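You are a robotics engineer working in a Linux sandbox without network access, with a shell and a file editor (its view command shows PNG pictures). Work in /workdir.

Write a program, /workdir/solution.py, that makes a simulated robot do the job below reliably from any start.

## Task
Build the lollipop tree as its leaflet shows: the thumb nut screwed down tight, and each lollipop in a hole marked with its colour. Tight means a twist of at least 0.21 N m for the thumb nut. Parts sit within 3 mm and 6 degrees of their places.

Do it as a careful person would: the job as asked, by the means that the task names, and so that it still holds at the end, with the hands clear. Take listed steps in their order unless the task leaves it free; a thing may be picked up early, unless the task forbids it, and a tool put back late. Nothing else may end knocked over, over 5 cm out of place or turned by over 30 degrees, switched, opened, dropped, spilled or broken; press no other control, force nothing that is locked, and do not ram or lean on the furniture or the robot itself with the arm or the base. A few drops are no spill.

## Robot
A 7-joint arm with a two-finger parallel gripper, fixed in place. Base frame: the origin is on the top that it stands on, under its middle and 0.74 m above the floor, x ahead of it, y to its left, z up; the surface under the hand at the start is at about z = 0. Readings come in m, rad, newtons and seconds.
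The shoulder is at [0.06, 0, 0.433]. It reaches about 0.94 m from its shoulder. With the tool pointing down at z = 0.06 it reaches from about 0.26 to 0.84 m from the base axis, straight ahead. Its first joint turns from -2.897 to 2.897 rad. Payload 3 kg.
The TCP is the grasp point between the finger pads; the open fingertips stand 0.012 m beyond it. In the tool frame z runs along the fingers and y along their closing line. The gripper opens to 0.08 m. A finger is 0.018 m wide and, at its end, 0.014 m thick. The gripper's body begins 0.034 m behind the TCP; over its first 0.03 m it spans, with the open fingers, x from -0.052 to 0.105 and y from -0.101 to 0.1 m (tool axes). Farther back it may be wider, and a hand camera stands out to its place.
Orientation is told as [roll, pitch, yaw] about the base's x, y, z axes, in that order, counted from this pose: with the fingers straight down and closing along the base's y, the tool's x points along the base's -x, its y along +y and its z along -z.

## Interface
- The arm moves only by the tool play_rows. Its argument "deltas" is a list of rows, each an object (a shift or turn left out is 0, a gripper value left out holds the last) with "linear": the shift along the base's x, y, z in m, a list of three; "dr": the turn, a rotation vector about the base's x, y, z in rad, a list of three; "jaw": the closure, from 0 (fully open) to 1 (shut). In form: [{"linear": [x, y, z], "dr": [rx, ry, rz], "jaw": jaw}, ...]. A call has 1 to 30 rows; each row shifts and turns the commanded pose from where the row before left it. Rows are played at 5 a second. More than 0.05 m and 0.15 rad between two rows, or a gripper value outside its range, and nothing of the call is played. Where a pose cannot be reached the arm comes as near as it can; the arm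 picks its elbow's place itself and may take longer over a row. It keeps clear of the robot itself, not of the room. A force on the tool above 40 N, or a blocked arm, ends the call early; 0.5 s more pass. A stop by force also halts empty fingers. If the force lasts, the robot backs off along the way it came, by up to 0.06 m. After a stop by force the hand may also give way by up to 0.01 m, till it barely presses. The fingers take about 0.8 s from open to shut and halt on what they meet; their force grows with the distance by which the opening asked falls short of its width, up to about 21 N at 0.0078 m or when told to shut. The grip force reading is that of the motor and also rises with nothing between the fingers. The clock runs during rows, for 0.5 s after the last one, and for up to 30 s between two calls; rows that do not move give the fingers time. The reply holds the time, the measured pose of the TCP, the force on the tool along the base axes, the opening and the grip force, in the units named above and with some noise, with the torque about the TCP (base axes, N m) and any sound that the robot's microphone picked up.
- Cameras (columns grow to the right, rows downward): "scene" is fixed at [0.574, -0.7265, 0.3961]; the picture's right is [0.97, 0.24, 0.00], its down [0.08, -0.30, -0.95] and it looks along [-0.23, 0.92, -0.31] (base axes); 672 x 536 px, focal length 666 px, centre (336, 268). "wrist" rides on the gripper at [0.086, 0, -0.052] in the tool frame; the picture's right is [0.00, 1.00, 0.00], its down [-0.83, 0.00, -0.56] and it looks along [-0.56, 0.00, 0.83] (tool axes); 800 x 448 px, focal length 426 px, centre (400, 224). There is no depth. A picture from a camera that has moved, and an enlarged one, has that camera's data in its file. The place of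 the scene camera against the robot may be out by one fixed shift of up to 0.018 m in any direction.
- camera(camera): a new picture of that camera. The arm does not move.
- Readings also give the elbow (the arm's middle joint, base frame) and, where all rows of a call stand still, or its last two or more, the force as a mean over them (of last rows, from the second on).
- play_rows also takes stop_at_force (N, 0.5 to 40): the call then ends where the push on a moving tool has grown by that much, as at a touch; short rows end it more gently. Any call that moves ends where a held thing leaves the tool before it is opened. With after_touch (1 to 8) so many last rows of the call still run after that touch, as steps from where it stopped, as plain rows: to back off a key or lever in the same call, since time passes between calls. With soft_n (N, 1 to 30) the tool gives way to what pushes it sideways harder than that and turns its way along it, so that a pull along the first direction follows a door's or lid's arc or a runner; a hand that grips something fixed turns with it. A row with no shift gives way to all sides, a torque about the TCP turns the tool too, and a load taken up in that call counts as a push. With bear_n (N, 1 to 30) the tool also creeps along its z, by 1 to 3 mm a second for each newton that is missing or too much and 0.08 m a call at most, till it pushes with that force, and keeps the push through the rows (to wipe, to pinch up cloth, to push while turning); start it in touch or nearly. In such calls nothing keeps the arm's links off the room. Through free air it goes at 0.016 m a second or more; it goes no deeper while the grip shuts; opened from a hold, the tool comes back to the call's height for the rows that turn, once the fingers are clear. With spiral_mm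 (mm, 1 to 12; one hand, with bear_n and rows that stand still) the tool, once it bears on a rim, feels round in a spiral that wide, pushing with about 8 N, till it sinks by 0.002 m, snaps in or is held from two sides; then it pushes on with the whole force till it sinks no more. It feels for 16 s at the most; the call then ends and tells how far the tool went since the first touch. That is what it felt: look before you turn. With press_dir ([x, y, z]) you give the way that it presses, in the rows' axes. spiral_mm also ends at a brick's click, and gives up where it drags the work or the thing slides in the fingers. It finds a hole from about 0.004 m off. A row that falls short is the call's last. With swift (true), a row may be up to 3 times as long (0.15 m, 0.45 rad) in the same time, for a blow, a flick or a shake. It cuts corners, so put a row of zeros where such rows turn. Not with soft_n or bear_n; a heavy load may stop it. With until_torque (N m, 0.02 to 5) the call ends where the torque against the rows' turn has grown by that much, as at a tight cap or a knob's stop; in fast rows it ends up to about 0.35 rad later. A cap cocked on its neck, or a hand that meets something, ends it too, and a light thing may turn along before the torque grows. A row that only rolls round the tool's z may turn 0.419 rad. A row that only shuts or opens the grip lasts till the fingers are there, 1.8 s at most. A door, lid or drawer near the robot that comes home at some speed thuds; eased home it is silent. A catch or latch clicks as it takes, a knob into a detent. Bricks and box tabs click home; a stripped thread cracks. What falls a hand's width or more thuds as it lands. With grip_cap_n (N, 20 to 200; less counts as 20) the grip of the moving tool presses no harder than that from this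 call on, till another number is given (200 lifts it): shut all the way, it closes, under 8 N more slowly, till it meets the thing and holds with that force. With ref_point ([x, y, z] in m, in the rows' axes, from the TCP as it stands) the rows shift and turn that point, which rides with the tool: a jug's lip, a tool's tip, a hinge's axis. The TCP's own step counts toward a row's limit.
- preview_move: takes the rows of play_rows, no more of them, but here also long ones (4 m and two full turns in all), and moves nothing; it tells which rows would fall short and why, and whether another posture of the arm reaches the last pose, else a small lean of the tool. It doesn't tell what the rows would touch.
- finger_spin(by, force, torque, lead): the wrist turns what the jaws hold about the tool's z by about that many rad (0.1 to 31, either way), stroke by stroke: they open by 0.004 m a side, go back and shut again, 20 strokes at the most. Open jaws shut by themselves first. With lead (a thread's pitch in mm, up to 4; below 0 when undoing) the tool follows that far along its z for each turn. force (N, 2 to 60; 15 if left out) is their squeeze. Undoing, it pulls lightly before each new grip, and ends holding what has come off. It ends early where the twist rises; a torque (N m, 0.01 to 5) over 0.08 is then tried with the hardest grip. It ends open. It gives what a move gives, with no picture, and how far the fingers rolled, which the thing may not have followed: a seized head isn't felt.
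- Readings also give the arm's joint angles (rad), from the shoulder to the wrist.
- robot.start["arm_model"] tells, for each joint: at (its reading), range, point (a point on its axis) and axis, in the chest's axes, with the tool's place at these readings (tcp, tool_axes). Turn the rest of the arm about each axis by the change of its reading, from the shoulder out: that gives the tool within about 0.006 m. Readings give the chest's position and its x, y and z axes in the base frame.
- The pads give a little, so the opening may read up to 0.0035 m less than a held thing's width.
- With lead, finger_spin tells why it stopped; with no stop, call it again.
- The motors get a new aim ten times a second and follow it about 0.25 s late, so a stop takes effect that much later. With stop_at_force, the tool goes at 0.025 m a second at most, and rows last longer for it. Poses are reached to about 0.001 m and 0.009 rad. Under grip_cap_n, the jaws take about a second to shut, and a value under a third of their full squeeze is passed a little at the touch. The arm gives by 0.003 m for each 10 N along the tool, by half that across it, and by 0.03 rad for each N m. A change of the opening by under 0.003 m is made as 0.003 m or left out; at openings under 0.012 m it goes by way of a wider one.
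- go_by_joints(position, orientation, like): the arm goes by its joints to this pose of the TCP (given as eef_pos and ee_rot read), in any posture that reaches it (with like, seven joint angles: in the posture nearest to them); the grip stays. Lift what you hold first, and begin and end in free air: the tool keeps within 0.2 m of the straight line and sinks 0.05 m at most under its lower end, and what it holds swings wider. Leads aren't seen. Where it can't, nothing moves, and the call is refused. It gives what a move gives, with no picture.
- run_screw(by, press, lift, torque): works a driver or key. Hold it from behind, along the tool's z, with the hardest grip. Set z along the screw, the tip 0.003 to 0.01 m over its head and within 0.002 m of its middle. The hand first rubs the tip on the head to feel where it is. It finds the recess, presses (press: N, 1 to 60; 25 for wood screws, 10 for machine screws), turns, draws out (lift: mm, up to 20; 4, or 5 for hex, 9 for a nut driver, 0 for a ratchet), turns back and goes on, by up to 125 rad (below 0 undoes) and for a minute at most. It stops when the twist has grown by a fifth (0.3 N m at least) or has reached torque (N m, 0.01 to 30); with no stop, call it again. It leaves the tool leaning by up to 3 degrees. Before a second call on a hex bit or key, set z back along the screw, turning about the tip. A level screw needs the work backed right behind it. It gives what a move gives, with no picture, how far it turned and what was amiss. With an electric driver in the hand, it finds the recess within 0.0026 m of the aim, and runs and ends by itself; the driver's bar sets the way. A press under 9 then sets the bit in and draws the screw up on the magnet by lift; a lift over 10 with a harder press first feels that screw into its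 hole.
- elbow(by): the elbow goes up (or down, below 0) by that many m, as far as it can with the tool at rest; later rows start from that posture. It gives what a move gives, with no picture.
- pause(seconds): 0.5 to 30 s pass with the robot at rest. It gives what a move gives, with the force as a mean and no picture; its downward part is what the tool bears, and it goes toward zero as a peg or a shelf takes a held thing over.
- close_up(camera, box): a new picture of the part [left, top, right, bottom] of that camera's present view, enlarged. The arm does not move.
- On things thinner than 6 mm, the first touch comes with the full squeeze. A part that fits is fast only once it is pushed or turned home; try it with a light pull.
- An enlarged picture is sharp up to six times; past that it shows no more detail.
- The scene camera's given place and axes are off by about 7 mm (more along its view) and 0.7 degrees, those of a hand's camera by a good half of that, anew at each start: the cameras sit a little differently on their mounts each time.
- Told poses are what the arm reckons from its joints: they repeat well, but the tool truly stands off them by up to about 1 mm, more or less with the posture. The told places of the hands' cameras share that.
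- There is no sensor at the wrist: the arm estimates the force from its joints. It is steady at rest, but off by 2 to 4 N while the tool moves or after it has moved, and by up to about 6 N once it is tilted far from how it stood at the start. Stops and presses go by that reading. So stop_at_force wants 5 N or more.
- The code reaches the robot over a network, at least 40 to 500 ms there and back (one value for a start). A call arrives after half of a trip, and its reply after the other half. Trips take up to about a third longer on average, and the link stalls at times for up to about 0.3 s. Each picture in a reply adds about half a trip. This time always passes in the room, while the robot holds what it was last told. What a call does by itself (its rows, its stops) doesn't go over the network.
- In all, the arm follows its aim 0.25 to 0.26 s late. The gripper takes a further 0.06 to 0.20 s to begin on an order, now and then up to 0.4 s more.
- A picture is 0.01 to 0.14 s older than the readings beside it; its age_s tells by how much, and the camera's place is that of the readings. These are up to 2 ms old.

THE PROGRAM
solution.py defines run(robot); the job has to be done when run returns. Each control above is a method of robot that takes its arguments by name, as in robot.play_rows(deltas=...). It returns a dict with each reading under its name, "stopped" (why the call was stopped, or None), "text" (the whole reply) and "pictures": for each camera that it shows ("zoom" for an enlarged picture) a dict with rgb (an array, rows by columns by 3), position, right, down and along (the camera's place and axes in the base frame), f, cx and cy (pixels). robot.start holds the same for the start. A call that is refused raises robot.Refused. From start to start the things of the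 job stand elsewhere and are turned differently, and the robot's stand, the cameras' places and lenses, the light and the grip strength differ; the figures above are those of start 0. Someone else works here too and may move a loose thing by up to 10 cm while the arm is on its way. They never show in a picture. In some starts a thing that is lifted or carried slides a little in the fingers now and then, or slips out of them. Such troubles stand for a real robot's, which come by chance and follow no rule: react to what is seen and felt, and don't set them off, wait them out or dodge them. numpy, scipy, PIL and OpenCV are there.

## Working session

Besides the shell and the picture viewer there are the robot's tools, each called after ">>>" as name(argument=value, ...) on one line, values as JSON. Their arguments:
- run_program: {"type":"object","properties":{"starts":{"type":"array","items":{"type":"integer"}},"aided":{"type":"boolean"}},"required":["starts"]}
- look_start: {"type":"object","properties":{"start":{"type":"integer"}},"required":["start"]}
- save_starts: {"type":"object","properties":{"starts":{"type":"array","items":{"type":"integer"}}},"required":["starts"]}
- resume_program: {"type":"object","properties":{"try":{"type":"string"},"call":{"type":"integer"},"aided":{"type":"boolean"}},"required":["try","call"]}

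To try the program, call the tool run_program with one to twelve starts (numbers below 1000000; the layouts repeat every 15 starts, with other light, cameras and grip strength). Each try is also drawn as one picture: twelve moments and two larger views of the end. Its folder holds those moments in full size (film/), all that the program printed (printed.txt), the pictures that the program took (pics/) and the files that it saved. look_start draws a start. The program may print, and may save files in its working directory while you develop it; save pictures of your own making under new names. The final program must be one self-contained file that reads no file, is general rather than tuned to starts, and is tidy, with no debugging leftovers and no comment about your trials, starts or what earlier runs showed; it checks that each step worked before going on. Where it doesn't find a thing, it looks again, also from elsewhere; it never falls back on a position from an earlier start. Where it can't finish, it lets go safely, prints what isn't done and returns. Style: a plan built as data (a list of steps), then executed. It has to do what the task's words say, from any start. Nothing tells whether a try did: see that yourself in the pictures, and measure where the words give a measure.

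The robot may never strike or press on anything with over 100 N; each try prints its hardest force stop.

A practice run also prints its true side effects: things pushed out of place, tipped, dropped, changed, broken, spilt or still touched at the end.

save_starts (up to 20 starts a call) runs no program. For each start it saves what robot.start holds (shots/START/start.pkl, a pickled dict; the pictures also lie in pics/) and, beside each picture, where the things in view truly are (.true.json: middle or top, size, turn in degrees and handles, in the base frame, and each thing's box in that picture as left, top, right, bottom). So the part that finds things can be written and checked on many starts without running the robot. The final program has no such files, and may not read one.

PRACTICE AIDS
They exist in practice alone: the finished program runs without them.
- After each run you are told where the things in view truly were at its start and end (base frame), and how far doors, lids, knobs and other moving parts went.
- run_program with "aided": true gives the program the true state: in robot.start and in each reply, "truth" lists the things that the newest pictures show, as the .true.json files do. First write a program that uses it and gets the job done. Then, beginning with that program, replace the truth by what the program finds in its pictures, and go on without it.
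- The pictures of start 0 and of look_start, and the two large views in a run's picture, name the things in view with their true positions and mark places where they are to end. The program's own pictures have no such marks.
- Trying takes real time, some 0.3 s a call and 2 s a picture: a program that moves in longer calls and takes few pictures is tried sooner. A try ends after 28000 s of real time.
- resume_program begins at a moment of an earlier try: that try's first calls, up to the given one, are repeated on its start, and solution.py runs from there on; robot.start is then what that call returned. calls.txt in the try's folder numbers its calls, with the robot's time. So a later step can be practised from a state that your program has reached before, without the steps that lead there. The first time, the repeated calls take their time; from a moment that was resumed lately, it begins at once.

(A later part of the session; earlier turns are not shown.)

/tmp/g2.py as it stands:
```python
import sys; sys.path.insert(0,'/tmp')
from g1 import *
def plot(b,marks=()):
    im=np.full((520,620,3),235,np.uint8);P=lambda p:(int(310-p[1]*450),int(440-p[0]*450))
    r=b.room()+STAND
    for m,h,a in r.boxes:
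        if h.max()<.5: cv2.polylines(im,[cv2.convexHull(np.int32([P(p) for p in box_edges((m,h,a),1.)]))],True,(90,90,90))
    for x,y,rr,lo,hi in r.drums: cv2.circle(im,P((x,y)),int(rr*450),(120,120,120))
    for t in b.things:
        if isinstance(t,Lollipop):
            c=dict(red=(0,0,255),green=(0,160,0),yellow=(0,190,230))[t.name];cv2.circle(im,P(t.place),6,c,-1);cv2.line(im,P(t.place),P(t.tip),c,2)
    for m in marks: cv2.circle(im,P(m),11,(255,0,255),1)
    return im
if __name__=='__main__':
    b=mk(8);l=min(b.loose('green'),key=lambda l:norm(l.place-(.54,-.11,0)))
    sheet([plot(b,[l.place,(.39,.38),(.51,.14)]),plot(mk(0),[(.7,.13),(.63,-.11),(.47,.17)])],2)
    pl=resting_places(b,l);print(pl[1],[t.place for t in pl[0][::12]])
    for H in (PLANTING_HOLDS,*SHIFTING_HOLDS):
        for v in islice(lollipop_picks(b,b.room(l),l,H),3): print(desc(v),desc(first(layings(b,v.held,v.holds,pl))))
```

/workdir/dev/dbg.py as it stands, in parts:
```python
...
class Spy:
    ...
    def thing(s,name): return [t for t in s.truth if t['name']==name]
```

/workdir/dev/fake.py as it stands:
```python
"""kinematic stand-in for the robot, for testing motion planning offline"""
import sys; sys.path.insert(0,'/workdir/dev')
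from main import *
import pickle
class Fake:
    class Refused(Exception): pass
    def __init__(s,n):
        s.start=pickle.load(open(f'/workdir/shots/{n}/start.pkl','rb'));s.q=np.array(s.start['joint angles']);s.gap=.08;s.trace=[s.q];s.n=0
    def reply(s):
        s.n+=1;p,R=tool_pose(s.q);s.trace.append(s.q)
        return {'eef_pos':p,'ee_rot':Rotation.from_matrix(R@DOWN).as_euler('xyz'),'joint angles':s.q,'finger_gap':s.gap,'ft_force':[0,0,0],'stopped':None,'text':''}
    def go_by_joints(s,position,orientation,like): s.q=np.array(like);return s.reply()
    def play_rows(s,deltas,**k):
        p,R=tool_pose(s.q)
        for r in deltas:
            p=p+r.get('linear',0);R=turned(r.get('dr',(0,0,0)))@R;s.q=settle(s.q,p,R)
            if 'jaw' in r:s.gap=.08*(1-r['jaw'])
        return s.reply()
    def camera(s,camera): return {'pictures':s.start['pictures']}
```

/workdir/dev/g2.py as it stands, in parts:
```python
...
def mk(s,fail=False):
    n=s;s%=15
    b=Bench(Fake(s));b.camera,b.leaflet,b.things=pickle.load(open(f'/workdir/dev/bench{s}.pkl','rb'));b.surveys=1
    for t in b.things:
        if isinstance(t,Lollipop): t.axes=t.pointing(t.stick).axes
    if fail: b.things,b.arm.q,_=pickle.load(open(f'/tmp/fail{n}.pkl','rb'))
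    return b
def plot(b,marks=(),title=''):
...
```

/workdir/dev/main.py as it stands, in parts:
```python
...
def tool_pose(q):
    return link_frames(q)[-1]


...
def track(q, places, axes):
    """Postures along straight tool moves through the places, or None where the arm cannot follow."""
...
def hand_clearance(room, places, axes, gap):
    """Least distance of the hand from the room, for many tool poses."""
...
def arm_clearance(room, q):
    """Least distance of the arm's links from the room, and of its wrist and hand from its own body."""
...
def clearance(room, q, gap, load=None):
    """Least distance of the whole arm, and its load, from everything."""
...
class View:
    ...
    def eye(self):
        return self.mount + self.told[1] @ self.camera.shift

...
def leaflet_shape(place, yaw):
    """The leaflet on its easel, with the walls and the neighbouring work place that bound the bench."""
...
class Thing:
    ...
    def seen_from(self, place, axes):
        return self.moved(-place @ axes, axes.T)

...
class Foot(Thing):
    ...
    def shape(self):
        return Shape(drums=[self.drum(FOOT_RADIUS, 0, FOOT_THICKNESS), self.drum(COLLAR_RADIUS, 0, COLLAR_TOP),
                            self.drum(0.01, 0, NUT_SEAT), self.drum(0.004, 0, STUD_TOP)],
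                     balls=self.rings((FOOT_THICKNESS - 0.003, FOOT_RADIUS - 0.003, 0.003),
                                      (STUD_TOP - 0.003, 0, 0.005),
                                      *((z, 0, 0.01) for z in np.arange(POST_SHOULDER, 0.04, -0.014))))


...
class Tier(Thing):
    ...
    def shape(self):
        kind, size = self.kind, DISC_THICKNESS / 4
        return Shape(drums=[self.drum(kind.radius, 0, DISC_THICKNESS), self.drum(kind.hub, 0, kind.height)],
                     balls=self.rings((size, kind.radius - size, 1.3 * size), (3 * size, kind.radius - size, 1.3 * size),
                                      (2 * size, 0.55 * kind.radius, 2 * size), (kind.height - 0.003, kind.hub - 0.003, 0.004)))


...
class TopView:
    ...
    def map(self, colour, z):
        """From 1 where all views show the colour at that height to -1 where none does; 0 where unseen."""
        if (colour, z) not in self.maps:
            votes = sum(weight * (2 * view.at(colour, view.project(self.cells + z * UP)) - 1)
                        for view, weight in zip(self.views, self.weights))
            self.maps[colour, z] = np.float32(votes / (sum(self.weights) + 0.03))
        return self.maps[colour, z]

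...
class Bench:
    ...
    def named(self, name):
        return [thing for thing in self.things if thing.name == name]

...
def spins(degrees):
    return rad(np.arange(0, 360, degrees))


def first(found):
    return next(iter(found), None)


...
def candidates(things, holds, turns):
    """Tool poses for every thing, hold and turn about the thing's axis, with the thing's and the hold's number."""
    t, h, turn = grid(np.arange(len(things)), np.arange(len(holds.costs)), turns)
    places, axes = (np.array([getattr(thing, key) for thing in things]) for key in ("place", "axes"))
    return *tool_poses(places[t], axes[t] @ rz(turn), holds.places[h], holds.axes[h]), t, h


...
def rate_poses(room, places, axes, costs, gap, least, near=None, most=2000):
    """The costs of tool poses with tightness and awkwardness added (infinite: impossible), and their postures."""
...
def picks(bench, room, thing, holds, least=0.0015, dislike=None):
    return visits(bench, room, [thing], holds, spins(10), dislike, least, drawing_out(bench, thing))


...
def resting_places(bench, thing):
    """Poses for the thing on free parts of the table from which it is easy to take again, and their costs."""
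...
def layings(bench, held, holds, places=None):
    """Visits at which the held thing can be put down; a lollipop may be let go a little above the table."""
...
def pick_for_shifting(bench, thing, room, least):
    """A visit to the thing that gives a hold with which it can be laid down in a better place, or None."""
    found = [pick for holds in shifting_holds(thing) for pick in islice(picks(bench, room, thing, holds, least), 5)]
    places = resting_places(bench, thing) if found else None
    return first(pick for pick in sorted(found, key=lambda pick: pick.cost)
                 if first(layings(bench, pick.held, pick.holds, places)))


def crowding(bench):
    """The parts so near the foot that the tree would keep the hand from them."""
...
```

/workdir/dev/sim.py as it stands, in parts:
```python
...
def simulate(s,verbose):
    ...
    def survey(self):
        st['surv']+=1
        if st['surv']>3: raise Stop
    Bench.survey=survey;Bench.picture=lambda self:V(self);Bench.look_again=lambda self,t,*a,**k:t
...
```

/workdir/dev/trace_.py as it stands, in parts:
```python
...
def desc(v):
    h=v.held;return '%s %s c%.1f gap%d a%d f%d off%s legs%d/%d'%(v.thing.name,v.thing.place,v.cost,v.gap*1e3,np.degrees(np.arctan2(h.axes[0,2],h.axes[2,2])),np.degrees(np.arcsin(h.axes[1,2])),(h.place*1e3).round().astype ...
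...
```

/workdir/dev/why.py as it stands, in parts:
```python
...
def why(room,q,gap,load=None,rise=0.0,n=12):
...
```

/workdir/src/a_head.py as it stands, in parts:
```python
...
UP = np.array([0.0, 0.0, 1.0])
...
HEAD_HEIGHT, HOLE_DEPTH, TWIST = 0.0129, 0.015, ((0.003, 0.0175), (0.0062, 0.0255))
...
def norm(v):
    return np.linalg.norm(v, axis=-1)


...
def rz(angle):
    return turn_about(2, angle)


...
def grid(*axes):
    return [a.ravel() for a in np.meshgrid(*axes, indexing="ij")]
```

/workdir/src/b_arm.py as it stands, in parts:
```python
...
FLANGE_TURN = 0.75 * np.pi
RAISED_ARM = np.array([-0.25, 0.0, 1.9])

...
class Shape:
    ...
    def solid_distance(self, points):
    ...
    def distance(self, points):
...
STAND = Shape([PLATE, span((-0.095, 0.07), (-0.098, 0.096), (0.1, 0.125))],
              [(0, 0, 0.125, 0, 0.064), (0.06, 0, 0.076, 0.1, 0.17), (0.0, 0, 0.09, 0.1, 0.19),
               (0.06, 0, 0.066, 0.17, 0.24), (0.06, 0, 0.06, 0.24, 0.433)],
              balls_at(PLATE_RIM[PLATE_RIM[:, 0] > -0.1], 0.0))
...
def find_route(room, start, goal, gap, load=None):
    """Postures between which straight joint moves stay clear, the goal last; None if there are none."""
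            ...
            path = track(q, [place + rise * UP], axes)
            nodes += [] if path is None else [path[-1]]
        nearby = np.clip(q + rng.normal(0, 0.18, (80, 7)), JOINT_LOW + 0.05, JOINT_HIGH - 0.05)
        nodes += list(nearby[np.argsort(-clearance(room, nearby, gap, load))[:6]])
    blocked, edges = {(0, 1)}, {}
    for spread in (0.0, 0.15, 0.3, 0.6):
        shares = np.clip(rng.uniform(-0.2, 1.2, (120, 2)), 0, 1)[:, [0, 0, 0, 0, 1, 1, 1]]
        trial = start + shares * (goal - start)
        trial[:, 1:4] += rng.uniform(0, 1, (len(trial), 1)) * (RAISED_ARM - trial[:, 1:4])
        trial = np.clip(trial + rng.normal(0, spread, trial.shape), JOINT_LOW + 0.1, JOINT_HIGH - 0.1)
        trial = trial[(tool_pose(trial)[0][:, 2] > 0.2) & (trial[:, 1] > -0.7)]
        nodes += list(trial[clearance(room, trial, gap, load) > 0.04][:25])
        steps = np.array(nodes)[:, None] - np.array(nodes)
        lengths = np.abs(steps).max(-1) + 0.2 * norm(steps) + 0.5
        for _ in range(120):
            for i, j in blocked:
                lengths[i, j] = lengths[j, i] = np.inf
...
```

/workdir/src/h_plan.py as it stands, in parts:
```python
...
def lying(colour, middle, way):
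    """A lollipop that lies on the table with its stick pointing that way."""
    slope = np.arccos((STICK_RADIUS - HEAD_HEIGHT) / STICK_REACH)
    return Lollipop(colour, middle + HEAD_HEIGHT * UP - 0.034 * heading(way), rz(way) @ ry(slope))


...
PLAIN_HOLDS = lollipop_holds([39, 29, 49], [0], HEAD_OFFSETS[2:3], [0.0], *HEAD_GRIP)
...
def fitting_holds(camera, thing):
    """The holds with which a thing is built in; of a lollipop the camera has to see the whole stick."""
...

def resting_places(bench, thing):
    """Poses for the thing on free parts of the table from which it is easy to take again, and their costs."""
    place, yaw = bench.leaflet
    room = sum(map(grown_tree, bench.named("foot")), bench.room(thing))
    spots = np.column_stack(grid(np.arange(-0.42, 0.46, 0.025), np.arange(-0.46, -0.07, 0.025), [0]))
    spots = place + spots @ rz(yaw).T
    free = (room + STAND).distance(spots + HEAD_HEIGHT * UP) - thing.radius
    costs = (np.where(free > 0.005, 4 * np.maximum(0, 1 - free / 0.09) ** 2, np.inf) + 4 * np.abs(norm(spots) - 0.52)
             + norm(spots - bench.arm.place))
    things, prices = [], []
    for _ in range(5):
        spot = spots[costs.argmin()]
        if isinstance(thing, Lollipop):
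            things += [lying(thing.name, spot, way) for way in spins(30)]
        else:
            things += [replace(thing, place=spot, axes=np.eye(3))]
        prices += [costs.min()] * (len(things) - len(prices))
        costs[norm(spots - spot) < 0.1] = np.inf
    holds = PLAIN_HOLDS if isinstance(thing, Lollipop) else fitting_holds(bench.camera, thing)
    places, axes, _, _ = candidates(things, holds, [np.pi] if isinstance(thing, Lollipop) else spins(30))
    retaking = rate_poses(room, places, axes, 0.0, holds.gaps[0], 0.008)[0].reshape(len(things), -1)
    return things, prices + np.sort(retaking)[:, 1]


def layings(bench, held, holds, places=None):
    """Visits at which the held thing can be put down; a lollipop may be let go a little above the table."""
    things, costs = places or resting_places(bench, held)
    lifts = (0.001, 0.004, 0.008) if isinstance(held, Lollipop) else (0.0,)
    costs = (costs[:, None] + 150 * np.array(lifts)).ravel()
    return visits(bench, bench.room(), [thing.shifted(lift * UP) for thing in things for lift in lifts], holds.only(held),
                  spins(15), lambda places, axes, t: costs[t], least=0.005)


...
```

```bash
sleep 60; cat /tmp/s1.txt /tmp/s2.txt | cut -c1-150
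```

```text
   1 shift red [ 0.36 -0.24  0.01] c0.2 gap42 a-90 f0 off[0 0 3] legs1/1
   1 shift red [ 0.39 -0.32  0.01] c0.5 gap42 a75 f0 off[0 0 3] legs1/1
   1 shift green [ 0.28 -0.33  0.01] c2.0 gap42 a-75 f45 off[0 0 5] legs1/1
   1 shift red [ 0.25 -0.41  0.01] c2.2 gap42 a-75 f-44 off[-3  0  5] legs1/1
   1 slide [ 0.22 -0.27  0.  ] [ 0.28 -0.32  0.  ] 20.0 -> 1.3
   1 shift nut [ 0.19 -0.43  0.  ] c0.1 gap52 a180 f0 off[ 0  0 16] legs1/1
   1 shift red [0.52 0.02 0.01] c0.3 gap42 a90 f0 off[0 0 3] legs1/1
red lollipop 4 in its hole: there is no way to put the red lollipop down; looking again
the parts found: there is no way to put the red lollipop down; looking again
the parts found: there is no way to put the red lollipop down; looking again
the parts found: there is no way to put the red lollipop down; looking again
the parts found: there is no way to put the red lollipop down; looking again
the parts found: there is no way to put the red lollipop down; looking again
the parts found: there is no way to put the red lollipop down; looking again
the parts found: there is no way to put the red lollipop down; looking again
the parts found: there is no way to put the red lollipop down; looking again
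the parts found: there is no way to put the red lollipop down; looking again
the parts found: there is no way to put the red lollipop down; looking again
the parts found: there is no way to put the red lollipop down; looking again
the parts found: there is no way to put the red lollipop down; looking again
the parts found: there is no way to put the red lollipop down; looking again
the parts found: there is no way to put the red lollipop down; looking again
the parts found: there is no way to put the red lollipop down; looking again
the parts found: there is no way to put the red lollipop down; looking again
the parts found: there is no way to put the red lollipop down; looking again
the parts found: there is no way to put the red lollipop down; looking again
the parts found: there is no way to put the red lollipop down; looking again
the parts found: there is no way to put the red lollipop down; looking again
Not done: the parts found; red lollipop 4 in its hole; yellow lollipop 1 in its hole; yellow lollipop 2 in its hole; yellow lollipop 3 in its hole; ye
1 BAD red lollipop 4 in its hole shift 6 surv -1 high 4 worst 0.857 slide 1 noway 84 calls 170 536s
   3 shift nut [ 0.27 -0.03 -0.  ] c0.5 gap52 a180 f0 off[ 0  0 16] legs1/1
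   3 shift red [0.4  0.01 0.01] c0.9 gap36 a-75 f0 off[0 0 7] legs1/1
   3 shift green [ 0.81 -0.23  0.01] c0.5 gap42 a-105 f0 off[0 0 3] legs1/1
   3 shift red [ 0.54 -0.03  0.01] c2.6 gap22 a-75 f0 off[58  0 -7] legs1/1
   3 shift yellow [ 0.8  -0.12  0.01] c0.4 gap42 a90 f0 off[0 0 3] legs1/1
   3 shift yellow [ 0.65 -0.    0.01] c3.4 gap32 a-90 f-54 off[-3  0  5] legs1/1
The tree is built.
3 ok shift 6 surv 0 high 4 worst 1.5 slide 0 noway 0 calls 224 38s
   5 shift yellow [ 0.47 -0.1   0.01] c1.3 gap36 a-75 f29 off[0 0 3] legs1/1
   5 shift yellow [0.5  0.08 0.01] c1.5 gap36 a-75 f-29 off[0 0 3] legs1/1
   5 shift green [0.39 0.39 0.01] c0.3 gap42 a75 f0 off[0 0 3] legs2/2
   5 shift red [ 0.29 -0.1   0.01] c1.1 gap36 a-90 f0 off[0 0 7] legs1/1
The tree is built.
5 ok shift 4 surv 0 high 3 worst 2.29 slide 0 noway 2 calls 228 64s
   6 shift red [ 0.49 -0.24  0.01] c0.2 gap42 a90 f0 off[0 0 3] legs1/1
   6 shift green [ 0.44 -0.31  0.01] c0.5 gap22 a90 f0 off[-40   0   6] legs1/1
   12 shift red [ 0.51 -0.16  0.01] c1.6 gap42 a90 f-45 off[0 0 5] legs1/1
   12 shift green [ 0.47 -0.16  0.01] c1.7 gap42 a59 f-29 off[0 0 7] legs1/1
   12 shift red [ 0.48 -0.07  0.01] c1.5 gap42 a75 f-45 off[0 0 3] legs1/1
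   12 slide [ 0.29 -0.16  0.  ] [ 0.33 -0.17  0.  ] 20.0 -> 1.3
   12 shift green [ 0.42 -0.21  0.01] c1.6 gap42 a59 f29 off[0 0 7] legs1/1
   12 shift yellow [ 0.49 -0.28  0.01] c2.8 gap42 a-90 f55 off[-3  0  5] legs1/1
   12 shift yellow [0.49 0.03 0.01] c3.5 gap32 a90 f55 off[3 0 5] legs1/1
   12 shift yellow [ 0.45 -0.37  0.01] c5.1 gap32 a45 f-55 off[-6  0  9] legs1/1
   12 take yellow [ 0.45 -0.37  0.01] c5.1 gap32 a45 f-55 off[-6  0  9] legs1/1
The tree is built.
12 ok shift 7 surv 0 high 4 worst 1.38 slide 1 noway 0 calls 236 72s
   10 shift green [0.57 0.1  0.01] c0.2 gap42 a75 f0 off[0 0 3] legs1/1
   10 shift green [ 0.46 -0.17  0.01] c0.2 gap42 a75 f0 off[0 0 3] legs1/1
   10 shift red [ 0.46 -0.1   0.01] c0.6 gap42 a90 f0 off[0 0 3] legs2/1
   10 shift green [0.52 0.14 0.01] c1.5 gap42 a75 f45 off[0 0 3] legs1/1
   10 shift red [ 0.72 -0.    0.01] c0.3 gap42 a90 f0 off[0 0 3] legs1/1
   10 shift yellow [ 0.74 -0.31  0.01] c0.2 gap42 a-90 f0 off[0 0 3] legs1/1
   10 shift yellow [ 0.81 -0.1   0.01] c0.3 gap42 a-90 f0 off[0 0 3] legs1/1
The tree is built.
10 ok shift 7 surv 0 high 3 worst 1.3 slide 0 noway 0 calls 223 58s
   11 shift yellow [ 0.22 -0.45  0.01] c0.2 gap42 a-90 f0 off[0 0 3] legs1/1
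   11 shift red [ 0.24 -0.38  0.01] c0.4 gap42 a-75 f0 off[0 0 3] legs2/1
   11 shift red [ 0.41 -0.24  0.01] c0.9 gap36 a90 f0 off[0 0 7] legs1/1
room round the foot: there is no way to take the green lollipop; looking again
room round the foot: there is no way to take the green lollipop; looking again
room round the foot: there is no way to take the green lollipop; looking again
room round the foot: there is no way to take the green lollipop; looking again
room round the foot: there is no way to take the green lollipop; looking again
11 BAD room round the foot shift 3 surv 4 high 0 worst 0 slide 0 noway 0 calls 20 43s
   13 shift red [0.59 0.09 0.01] c0.9 gap22 a75 f0 off[-39   0  -3] legs1/1
   13 shift green [0.45 0.15 0.01] c0.9 gap36 a75 f0 off[0 0 7] legs1/1
   13 shift yellow [0.54 0.11 0.01] c1.3 gap42 a45 f-14 off[0 0 7] legs1/1
   13 shift green [ 0.49 -0.06  0.01] c1.5 gap36 a75 f0 off[0 0 7] legs1/1
   13 shift red [0.77 0.02 0.01] c0.5 gap42 a105 f0 off[0 0 3] legs1/1
   13 shift red [0.37 0.38 0.01] c0.6 gap42 a90 f0 off[0 0 3] legs1/1
   13 shift yellow [0.42 0.28 0.01] c4.2 gap32 a0 f-64 off[0 0 9] legs1/1
The tree is built.
13 ok shift 7 surv 0 high 4 worst 1.09 slide 0 noway 0 calls 243 75s
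   0 shift red [0.4  0.18 0.01] c0.4 gap42 a-75 f0 off[0 0 3] legs1/1
   0 shift nut [0.26 0.03 0.  ] c0.5 gap52 a180 f0 off[ 0  0 16] legs1/1
   0 shift yellow [0.35 0.32 0.01] c0.8 gap42 a90 f-14 off[0 0 3] legs1/1
   0 shift yellow [0.47 0.17 0.01] c2.3 gap42 a-75 f45 off[-3  0  5] legs1/1
   0 shift green [0.45 0.21 0.01] c0.9 gap42 a-90 f-14 off[0 0 3] legs1/1
   0 slide [0.27 0.17 0.  ] [0.35 0.17 0.  ] 20.0 -> 1.3
   0 shift green [0.7  0.13 0.01] c0.3 gap42 a-90 f0 off[0 0 3] legs1/1
   0 shift green [0.57 0.06 0.01] c2.5 gap13 a-90 f0 off[40  0  9] legs1/1
   0 shift red [ 0.63 -0.11  0.01] c0.2 gap42 a-75 f0 off[0 0 3] legs2/1
The tree is built.
0 ok shift 8 surv 0 high 5 worst 1.17 slide 1 noway 0 calls 265 100s
```

```bash
cd /workdir; export OMP_NUM_THREADS=1 OPENBLAS_NUM_THREADS=1; cat /tmp/s1.txt | tail -12 | cut -c1-150; cat > /tmp/t.py <<'E'
import sys; sys.path.insert(0,'/workdir/dev')
from why import *
for s in (1,5):
    room,a,g,gap,load=pickle.load(open(f'/tmp/route{s}.pkl','rb'))
    print(s,a,g,gap,load is None)
    q=np.array([a,g]);print(tool_pose(q)[0],clearance(room,q,gap,load),arm_clearance(room,q),hand_clearance(room+STAND,*tool_pose(q),gap))
    for qq in q:
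        p,R=tool_pose(qq);print('z',R[:,2])
        for rise in (.03,.06,.14,.24):
            path=track(qq,[p+rise*UP],R);print(rise,None if path is None else clearance(room,path,gap,load)[::2])
ims=[plot(mk(s,True),title=s,marks=[p.place for p in crowding(mk(s,True))] if s==11 else []) for s in (1,11)]
cv2.imwrite('/workdir/dev/t.png',np.hstack(ims))
E
python /tmp/t.py
```

```text
   3 shift yellow [ 0.8  -0.12  0.01] c0.4 gap42 a90 f0 off[0 0 3] legs1/1
   3 shift yellow [ 0.65 -0.    0.01] c3.4 gap32 a-90 f-54 off[-3  0  5] legs1/1
The tree is built.
3 ok shift 6 surv 0 high 4 worst 1.5 slide 0 noway 0 calls 224 38s
   5 shift yellow [ 0.47 -0.1   0.01] c1.3 gap36 a-75 f29 off[0 0 3] legs1/1
   5 shift yellow [0.5  0.08 0.01] c1.5 gap36 a-75 f-29 off[0 0 3] legs1/1
   5 shift green [0.39 0.39 0.01] c0.3 gap42 a75 f0 off[0 0 3] legs2/2
   5 shift red [ 0.29 -0.1   0.01] c1.1 gap36 a-90 f0 off[0 0 7] legs1/1
The tree is built.
5 ok shift 4 surv 0 high 3 worst 2.29 slide 0 noway 2 calls 228 64s
   6 shift red [ 0.49 -0.24  0.01] c0.2 gap42 a90 f0 off[0 0 3] legs1/1
   6 shift green [ 0.44 -0.31  0.01] c0.5 gap22 a90 f0 off[-40   0   6] legs1/1
1 [ 0.36   0.54  -0.254  2.475 -0.016  0.098  1.273] [-1.221  0.586 -0.39   2.376  0.322  0.301  1.795] 0.0256 False
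[[ 0.524  0.023  0.096]
 [-0.01  -0.469  0.097]] [0.018 0.081] (array([0.041, 0.112]), array([0.144, 0.156])) [0.018 0.133]
z [ 0.061 -0.123 -0.99 ]
0.03 [0.018 0.022]
0.06 [0.018 0.022 0.026 0.031]
0.14 [0.018 0.023 0.027 0.034 0.039 0.039 0.039]
0.24 [0.018 0.023 0.027 0.033 0.039 0.039 0.039 0.039 0.039 0.039 0.039]
z [-0.118  0.068 -0.991]
0.03 [0.081 0.101]
0.06 [0.081 0.101 0.121 0.141]
0.14 [0.081 0.104 0.127 0.151 0.171 0.185 0.199]
0.24 None
5 [-0.804  0.494 -0.271  2.512  0.563  0.948 -0.041] [-0.489 -0.18   0.519  2.976  2.231  0.487 -2.639] 0.0256 False
[[ 0.222 -0.24   0.098]
 [ 0.374  0.003  0.21 ]] [0.077 0.02 ] (array([0.134, 0.108]), array([0.117, 0.072])) [0.086 0.022]
z [ 0.     0.684 -0.73 ]
0.03 [0.077 0.077]
0.06 [0.077 0.077 0.08  0.088]
0.14 [0.077 0.077 0.082 0.093 0.107 0.125 0.144]
0.24 [0.077 0.077 0.082 0.092 0.106 0.123 0.141 0.158 0.144 0.132 0.121]
z [ 0.545  0.315 -0.777]
0.03 [0.02  0.024]
0.06 None
0.14 None
0.24 None
```

View /workdir/dev/t.png

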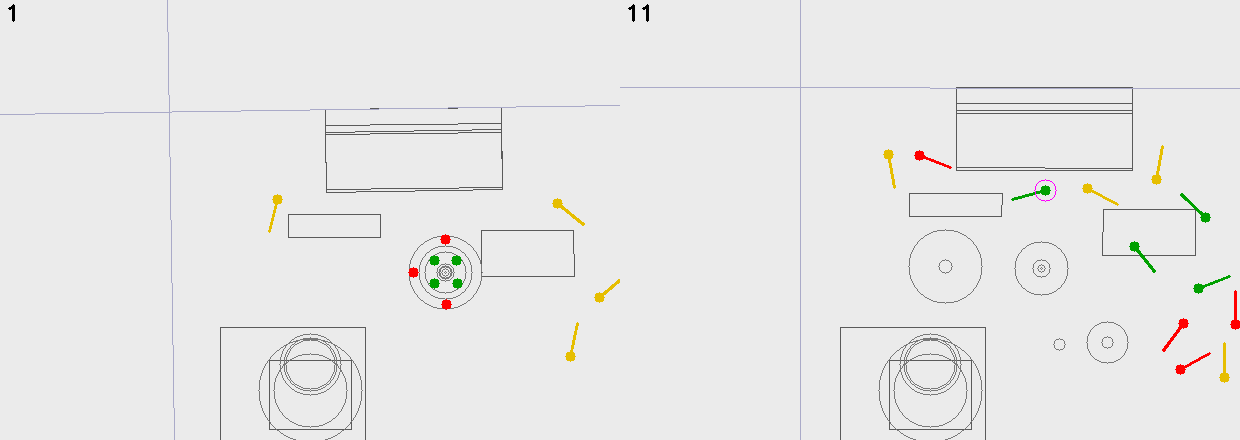

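```bash
cd /workdir; export OMP_NUM_THREADS=1 OPENBLAS_NUM_THREADS=1; cat /tmp/s1.txt | tail -3 | cut -c1-150; cat > /tmp/t.py <<'E'
import sys; sys.path.insert(0,'/workdir/dev')
from why import *
import time
room,a,g,gap,load=pickle.load(open(f'/tmp/route1.pkl','rb'))
p,R=tool_pose(a)
N=[a]+[track(a,[p+r*UP],R)[-1] for r in (.06,.14,.24)]
for i in range(3):
    for j in range(i+1,4):
        q=np.linspace(N[i],N[j],10);print(i,j,np.abs(N[i]-N[j]).max().round(2),clearance(room,q,gap,load))
for n in N:
    for s in (.3,.6,1):
        m=(n+g)/2;m[1:4]+=s*(RAISED_ARM-m[1:4]);q=np.linspace(n,m,12);print(s,tool_pose(m)[0],clearance(room,q,gap,load))
t=time.time();clearance(room,q,gap,load);print(time.time()-t,len(room.balls),len(room.boxes),len(room.drums))
b=mk(11,True);l=crowding(b)[0];print(l.place,l.stick)
for h in SHIFTING_HOLDS:
    places,axes,t,hh=candidates([l],h,spins(10));c,q=rate_poses(b.room(l),places,axes,h.costs[hh],h.gaps[-1],0.0015,b.arm.q,most=600);print(np.isfinite(c).sum(),c.min())
    P=list(islice(picks(b,b.room(l),l,h,0.0015),5));print([desc(p) for p in P])
    for p in P: v=first(layings(b,p.held,p.holds));print(v and desc(v))
    if not P and np.isfinite(c).any():
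        k=c.argmin();why(b.room(l),q[k],h.width,l.seen_from(places[k],axes[k]).shape().balls,n=6);why(b.room(),q[k],h.gaps[-1],n=6)
E
python /tmp/t.py
```

```text
   6 shift red [ 0.49 -0.05  0.01] c3.5 gap42 a-90 f55 off[-3  0  8] legs1/1
   6 shift yellow [0.31 0.15 0.01] c0.5 gap42 a-75 f0 off[0 0 3] legs1/1
   6 shift yellow [ 0.31 -0.6   0.01] c0.8 gap22 a90 f0 off[-40   0   7] legs1/1
0 1 0.19 [0.018 0.018 0.02  0.021 0.022 0.024 0.026 0.027 0.029 0.031]
0 2 0.43 [0.018 0.02  0.024 0.026 0.03  0.031 0.032 0.034 0.036 0.039]
0 3 0.68 [0.018 0.023 0.025 0.021 0.019 0.02  0.022 0.026 0.031 0.039]
1 2 0.24 [0.031 0.033 0.036 0.036 0.036 0.036 0.036 0.037 0.038 0.039]
1 3 0.51 [0.031 0.034 0.031 0.029 0.028 0.028 0.029 0.032 0.035 0.039]
2 3 0.3 [0.039 0.037 0.036 0.036 0.035 0.035 0.036 0.036 0.037 0.039]
0.3 [ 0.533 -0.379  0.266] [ 0.018 -0.01  -0.017 -0.023 -0.027 -0.032 -0.031 -0.02  -0.012 -0.008  0.004  0.023]
0.6 [ 0.627 -0.362  0.498] [ 0.018 -0.006 -0.012 -0.032 -0.047 -0.06  -0.067 -0.067 -0.062 -0.049 -0.03  -0.005]
1 [ 0.615 -0.262  0.839] [ 0.018 -0.004 -0.042 -0.071 -0.091 -0.103 -0.104 -0.094 -0.072 -0.044 -0.018  0.017]
0.3 [ 0.53  -0.368  0.286] [ 0.031  0.015 -0.01  -0.019 -0.022 -0.013 -0.011 -0.004  0.001  0.009  0.018  0.034]
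0.6 [ 0.626 -0.343  0.503] [ 0.031  0.011 -0.006 -0.024 -0.038 -0.049 -0.056 -0.058 -0.054 -0.044 -0.029 -0.008]
1 [ 0.627 -0.24   0.824] [ 0.031  0.002 -0.032 -0.058 -0.077 -0.087 -0.09  -0.083 -0.067 -0.041 -0.019  0.008]
0.3 [ 0.526 -0.356  0.316] [0.039 0.027 0.018 0.012 0.009 0.006 0.006 0.01  0.017 0.029 0.044 0.059]
0.6 [ 0.62  -0.323  0.511] [ 0.039  0.018  0.001 -0.014 -0.026 -0.035 -0.042 -0.045 -0.043 -0.036 -0.025 -0.009]
1 [ 0.637 -0.215  0.8  ] [ 0.039  0.008 -0.019 -0.041 -0.057 -0.066 -0.07  -0.067 -0.057 -0.04  -0.016 -0.   ]
0.3 [ 0.521 -0.346  0.353] [0.039 0.028 0.02  0.015 0.013 0.01  0.01  0.014 0.021 0.032 0.047 0.066]
0.6 [ 0.604 -0.311  0.52 ] [ 0.039  0.023  0.009 -0.003 -0.012 -0.019 -0.025 -0.028 -0.026 -0.022 -0.013 -0.002]
1 [ 0.634 -0.211  0.767] [ 0.039  0.016 -0.004 -0.021 -0.032 -0.039 -0.044 -0.044 -0.04  -0.03  -0.017  0.   ]
0.00727391242980957 716 8 9
[ 0.476 -0.274  0.013] [-0.276  0.952 -0.137]
32 1.6307390845104512
['green [ 0.476 -0.274  0.013] c1.6 gap42 a-90 f-45 off[0 0 3] legs1/1', 'green [ 0.476 -0.274  0.013] c1.8 gap42 a90 f45 off[0 0 3] legs1/1', 'green [ 0.476 -0.274  0.013] c3.4 gap32 a-75 f-30 off[0 0 7] legs1/1', 'green [ 0.476 -0.274  0.013] c3.6 gap42 a105 f30 off[0 0 7] legs1/1', 'green [ 0.476 -0.274  0.013] c4.3 gap42 a59 f45 off[0 0 7] legs1/1']
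green [ 0.194 -0.544  0.014] c4.0 gap42 a-90 f-45 off[0 0 3] legs1/1
green [ 0.194 -0.544  0.014] c3.6 gap42 a90 f44 off[0 0 3] legs1/1
green [ 0.194 -0.544  0.014] c4.0 gap32 a-75 f-29 off[0 0 7] legs1/1
green [ 0.194 -0.544  0.014] c3.8 gap42 a105 f29 off[0 0 7] legs1/1
green [ 0.194 -0.544  0.014] c3.7 gap42 a59 f45 off[0 0 7] legs1/1
262 1.6144870707678474
['green [ 0.476 -0.274  0.013] c1.6 gap42 a-90 f-45 off[0 0 5] legs1/1', 'green [ 0.476 -0.274  0.013] c1.8 gap42 a90 f45 off[0 0 5] legs1/1', 'green [ 0.476 -0.274  0.013] c3.1 gap42 a29 f-55 off[0 0 8] legs1/1', 'green [ 0.476 -0.274  0.013] c3.4 gap32 a-75 f45 off[0 0 9] legs1/1', 'green [ 0.476 -0.274  0.013] c3.7 gap42 a59 f45 off[0 0 8] legs1/1']
green [ 0.194 -0.544  0.014] c4.0 gap42 a-90 f-45 off[0 0 5] legs1/1
green [ 0.194 -0.544  0.014] c3.6 gap42 a90 f44 off[0 0 5] legs1/1
green [ 0.194 -0.544  0.014] c4.1 gap36 a29 f-55 off[0 0 7] legs1/1
green [ 0.194 -0.544  0.014] c3.5 gap42 a-75 f45 off[0 0 9] legs1/1
green [ 0.194 -0.544  0.014] c3.7 gap42 a59 f45 off[0 0 8] legs1/1
0 inf
[]
```

```bash
cd /workdir; export OMP_NUM_THREADS=1 OPENBLAS_NUM_THREADS=1; cat /tmp/s1.txt | tail -3 | cut -c1-150; cat > /tmp/t.py <<'E'
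import sys; sys.path.insert(0,'/workdir/dev')
from why import *
b=mk(11,True);l=crowding(b)[0];print(l.place,l.stick,b.arm.place,b.arm.q)
T,c=resting_places(b,l);print(np.array([t.place for t in T[::12]]),np.reshape(c,(5,12)))
b.arm.place=tool_pose(b.arm.q)[0]
T,c=resting_places(b,l);print(np.array([t.place for t in T[::12]]),np.reshape(c,(5,12)))
v=pick_for_shifting(b,l,b.room(l),.0015);print(v and desc(v))
E
python /tmp/t.py
```

```text
   8 shift yellow [0.51 0.14 0.01] c1.0 gap36 a-90 f0 off[0 0 7] legs1/1
   8 shift green [0.45 0.16 0.01] c1.3 gap22 a-90 f0 off[40  0  7] legs1/1
   8 shift green [ 0.54 -0.11  0.01] c3.9 gap32 a45 f-55 off[-3  0  9] legs2/1
[ 0.476 -0.274  0.013] [-0.276  0.952 -0.137] [ 0.246 -0.36   0.34 ] [-1.47   0.417 -0.052  1.992 -0.277  0.794 -3.423]
[[ 0.331  0.148  0.013]
 [ 0.206 -0.452  0.013]
 [ 0.206  0.148  0.013]
 [ 0.406 -0.302  0.013]
 [ 0.081 -0.202  0.013]] [[inf inf inf inf inf inf inf inf inf inf inf inf]
 [inf inf inf inf inf inf inf inf inf inf inf inf]
 [inf inf inf inf inf inf inf inf inf inf inf inf]
 [inf inf inf inf inf inf inf inf inf inf inf inf]
 [inf inf inf inf inf inf inf inf inf inf inf inf]]
[[ 0.331  0.148  0.013]
 [ 0.206 -0.452  0.013]
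 [ 0.206  0.148  0.013]
 [ 0.081 -0.202  0.013]
 [ 0.406 -0.302  0.013]] [[inf inf inf inf inf inf inf inf inf inf inf inf]
 [inf inf inf inf inf inf inf inf inf inf inf inf]
 [inf inf inf inf inf inf inf inf inf inf inf inf]
 [inf inf inf inf inf inf inf inf inf inf inf inf]
 [inf inf inf inf inf inf inf inf inf inf inf inf]]
None
```

```bash
cd /workdir; export OMP_NUM_THREADS=1 OPENBLAS_NUM_THREADS=1; cat /tmp/s1.txt | tail -22 | cut -c1-150; cat > /tmp/sub.py <<'E'
def sub(p,old,new):
    p='/workdir/'+p;s=open(p).read();assert s.count(old)==1,(p,old,s.count(old));open(p,'w').write(s.replace(old,new))
def between(p,a,b,new):
    p='/workdir/'+p;s=open(p).read();i=s.index(a);j=s.index(b,i);open(p,'w').write(s[:i]+new+s[j:])
E
cp /tmp/sub.py dev/sub.py; python - <<'E'
import sys; sys.path.insert(0,'/workdir/dev')
from sub import *
sub('src/a_head.py' if 'RAISED_ARM =' in open('/workdir/src/a_head.py').read() else 'src/b_arm.py','RAISED_ARM = np.array([-0.25, 0.0, 1.9])','DRAWN_IN = np.array([-0.3, 0.0, 2.5, 0.0, 0.94])  # joints 2 to 6 with the hand high and near, pointing down')
sub('src/b_arm.py','trial[:, 1:4] += rng.uniform(0, 1, (len(trial), 1)) * (RAISED_ARM - trial[:, 1:4])','trial[:, 1:6] += rng.uniform(0, 1, (len(trial), 2))[:, [0, 0, 0, 1, 1]] * (DRAWN_IN - trial[:, 1:6])')
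between('src/h_plan.py','def resting_places','def layings','''def resting_places(bench, thing):
    """Poses for the thing on free parts of the table from which it is easy to take again, and their costs."""
    place, yaw = bench.leaflet
    tall = sum(map(grown_tree, bench.named("foot")), leaflet_shape(place, yaw) + STAND)
    room = sum(map(grown_tree, bench.named("foot")), bench.room(thing))
    spots = np.column_stack(grid(np.arange(-0.42, 0.46, 0.025), np.arange(-0.46, -0.07, 0.025), [0]))
    spots = place + spots @ rz(yaw).T
    free = (room + STAND).distance(spots + HEAD_HEIGHT * UP) - thing.radius
    costs = (np.where(free > 0.005, 4 * np.maximum(0, 1 - free / 0.09) ** 2, np.inf) + 4 * np.abs(norm(spots) - 0.52)
             + 6 * np.maximum(0, 1 - tall.solid_distance(spots + 0.07 * UP) / 0.2) ** 2 + norm(spots - bench.arm.place))
    things, prices = [], []
    for _ in range(6):
        spot = spots[costs.argmin()]
        if isinstance(thing, Lollipop):
            things += [lying(thing.name, spot, way) for way in spins(30)]
        else:
            things += [replace(thing, place=spot, axes=np.eye(3))]
        prices += [costs.min()] * (len(things) - len(prices))
        costs[norm(spots - spot) < 0.1] = np.inf
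    holds = PLAIN_HOLDS if isinstance(thing, Lollipop) else fitting_holds(bench.camera, thing)
    places, axes, _, _ = candidates(things, holds, [np.pi] if isinstance(thing, Lollipop) else spins(30))
    retaking = rate_poses(room, places, axes, 0.0, holds.gaps[0], 0.008)[0].reshape(len(things), -1)
    return things, prices + np.minimum(np.sort(retaking)[:, 1], 6)


''')
E
dev/build.sh; cat > /tmp/t.py <<'E'
import sys; sys.path.insert(0,'/workdir/dev')
from why import *
import time
for s in (1,5,12,6,8):
    try: a=pickle.load(open(f'/tmp/route{s}.pkl','rb'));t=time.time()
    except: continue
    r=find_route(*a);print(s,r and np.array(r),r and tool_pose(np.array(r))[0],time.time()-t)
b=mk(11,True);l=crowding(b)[0];b.arm.place=tool_pose(b.arm.q)[0]
T,c=resting_places(b,l);print(np.array([t.place for t in T[::12]]),np.reshape(c,(-1,12)))
E
python /tmp/t.py
```

```text
   5 shift yellow [0.5  0.08 0.01] c1.5 gap36 a-75 f-29 off[0 0 3] legs1/1
   5 shift green [0.39 0.39 0.01] c0.3 gap42 a75 f0 off[0 0 3] legs2/2
   5 shift red [ 0.29 -0.1   0.01] c1.1 gap36 a-90 f0 off[0 0 7] legs1/1
The tree is built.
5 ok shift 4 surv 0 high 3 worst 2.29 slide 0 noway 2 calls 228 64s
   6 shift red [ 0.49 -0.24  0.01] c0.2 gap42 a90 f0 off[0 0 3] legs1/1
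   6 shift green [ 0.44 -0.31  0.01] c0.5 gap22 a90 f0 off[-40   0   6] legs1/1
   6 shift red [ 0.3  -0.52  0.01] c2.9 gap13 a-90 f0 off[50  0  9] legs1/1
   6 shift red [ 0.49 -0.05  0.01] c3.5 gap42 a-90 f55 off[-3  0  8] legs1/1
   6 shift yellow [0.31 0.15 0.01] c0.5 gap42 a-75 f0 off[0 0 3] legs1/1
   6 shift yellow [ 0.31 -0.6   0.01] c0.8 gap22 a90 f0 off[-40   0   7] legs1/1
   6 shift yellow [ 0.61 -0.53  0.01] c1.0 gap22 a105 f0 off[-39   0  18] legs1/1
The tree is built.
6 ok shift 7 surv 0 high 5 worst 3.4 slide 0 noway 4 calls 234 71s
   8 shift red [ 0.36 -0.17  0.01] c0.2 gap42 a75 f0 off[0 0 3] legs1/1
   8 shift yellow [0.51 0.14 0.01] c1.0 gap36 a-90 f0 off[0 0 7] legs1/1
   8 shift green [0.45 0.16 0.01] c1.3 gap22 a-90 f0 off[40  0  7] legs1/1
   8 shift green [ 0.54 -0.11  0.01] c3.9 gap32 a45 f-55 off[-3  0  9] legs2/1
   8 shift green [0.64 0.03 0.01] c1.8 gap42 a90 f45 off[0 0 3] legs1/1
   8 shift red [0.39 0.38 0.01] c1.2 gap42 a-119 f-14 off[-3  0  5] legs2/2
The tree is built.
8 ok shift 6 surv 0 high 5 worst 1.1 slide 0 noway 0 calls 232 48s
1 [[ 0.508  0.112 -0.438  2.553 -0.189  0.442  1.356]
 [-0.489  0.002 -0.134  2.476  0.048  0.404  1.224]
 [-1.221  0.586 -0.39   2.376  0.322  0.301  1.795]] [[ 0.524  0.023  0.236]
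 [ 0.485 -0.305  0.32 ]
 [-0.01  -0.469  0.097]] 1.2971999645233154
5 None None 2.4248929023742676
12 [[-1.299 -0.221  0.395  2.894 -1.874  0.346  0.74 ]
 [-1.167  0.706  0.536  2.207 -0.442  0.786  0.633]] [[ 0.273 -0.282  0.246]
 [ 0.438 -0.233  0.083]] 0.40587592124938965
6 [[-2.338 -0.431  1.068  2.931  0.9    0.455 -2.443]
 [-1.773 -0.03   0.691  3.002  2.134  0.596 -2.907]] [[ 0.085 -0.339  0.247]
 [ 0.218 -0.23   0.17 ]] 1.3781194686889648
[[ 0.331  0.148  0.013]
 [ 0.156 -0.527  0.013]
 [ 0.231  0.148  0.013]
 [ 0.306 -0.702  0.013]
 [ 0.206 -0.427  0.013]
 [ 0.031 -0.227  0.013]] [[ 8.012  8.012  8.012  8.012  8.012  8.012  8.012  8.012  8.012  8.012  8.012  8.012]
 [ 8.673  8.673  8.673  8.673  8.673  8.673  8.673  8.673  8.673  8.673  8.673  8.673]
 [ 9.529  9.529  9.529  9.529  9.529  9.529  3.667  9.529  9.529  9.529  9.529  9.529]
 [ 4.187 10.101 10.101 10.101 10.101 10.101 10.101 10.101 10.101 10.101 10.101 10.101]
 [10.483 10.483 10.483 10.483 10.483 10.483 10.483 10.483 10.483 10.483 10.483 10.483]
 [11.049  5.286  5.133 11.049 11.049 11.049 11.049 11.049 11.049 11.049 11.049 11.049]]
```

```bash
cd /workdir; export OMP_NUM_THREADS=1 OPENBLAS_NUM_THREADS=1; cat > solution.py <<'E'
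import sys; sys.path.insert(0,'/workdir/dev')
import trace_ as T
def run(robot): T.run(robot,limit=1500)
E
sed -i "s/if st\['surv'\]>3/if st['surv']>7/" dev/sim.py
rm -f /tmp/route*.pkl /tmp/fail*.pkl; nohup python dev/sim.py 0 1 11 2 4 7 9 14 15 16 17 18 19 20 21 22 23 24 25 26 27 28 29 > /tmp/s1.txt 2>&1 &
```

```text
(no output)
```

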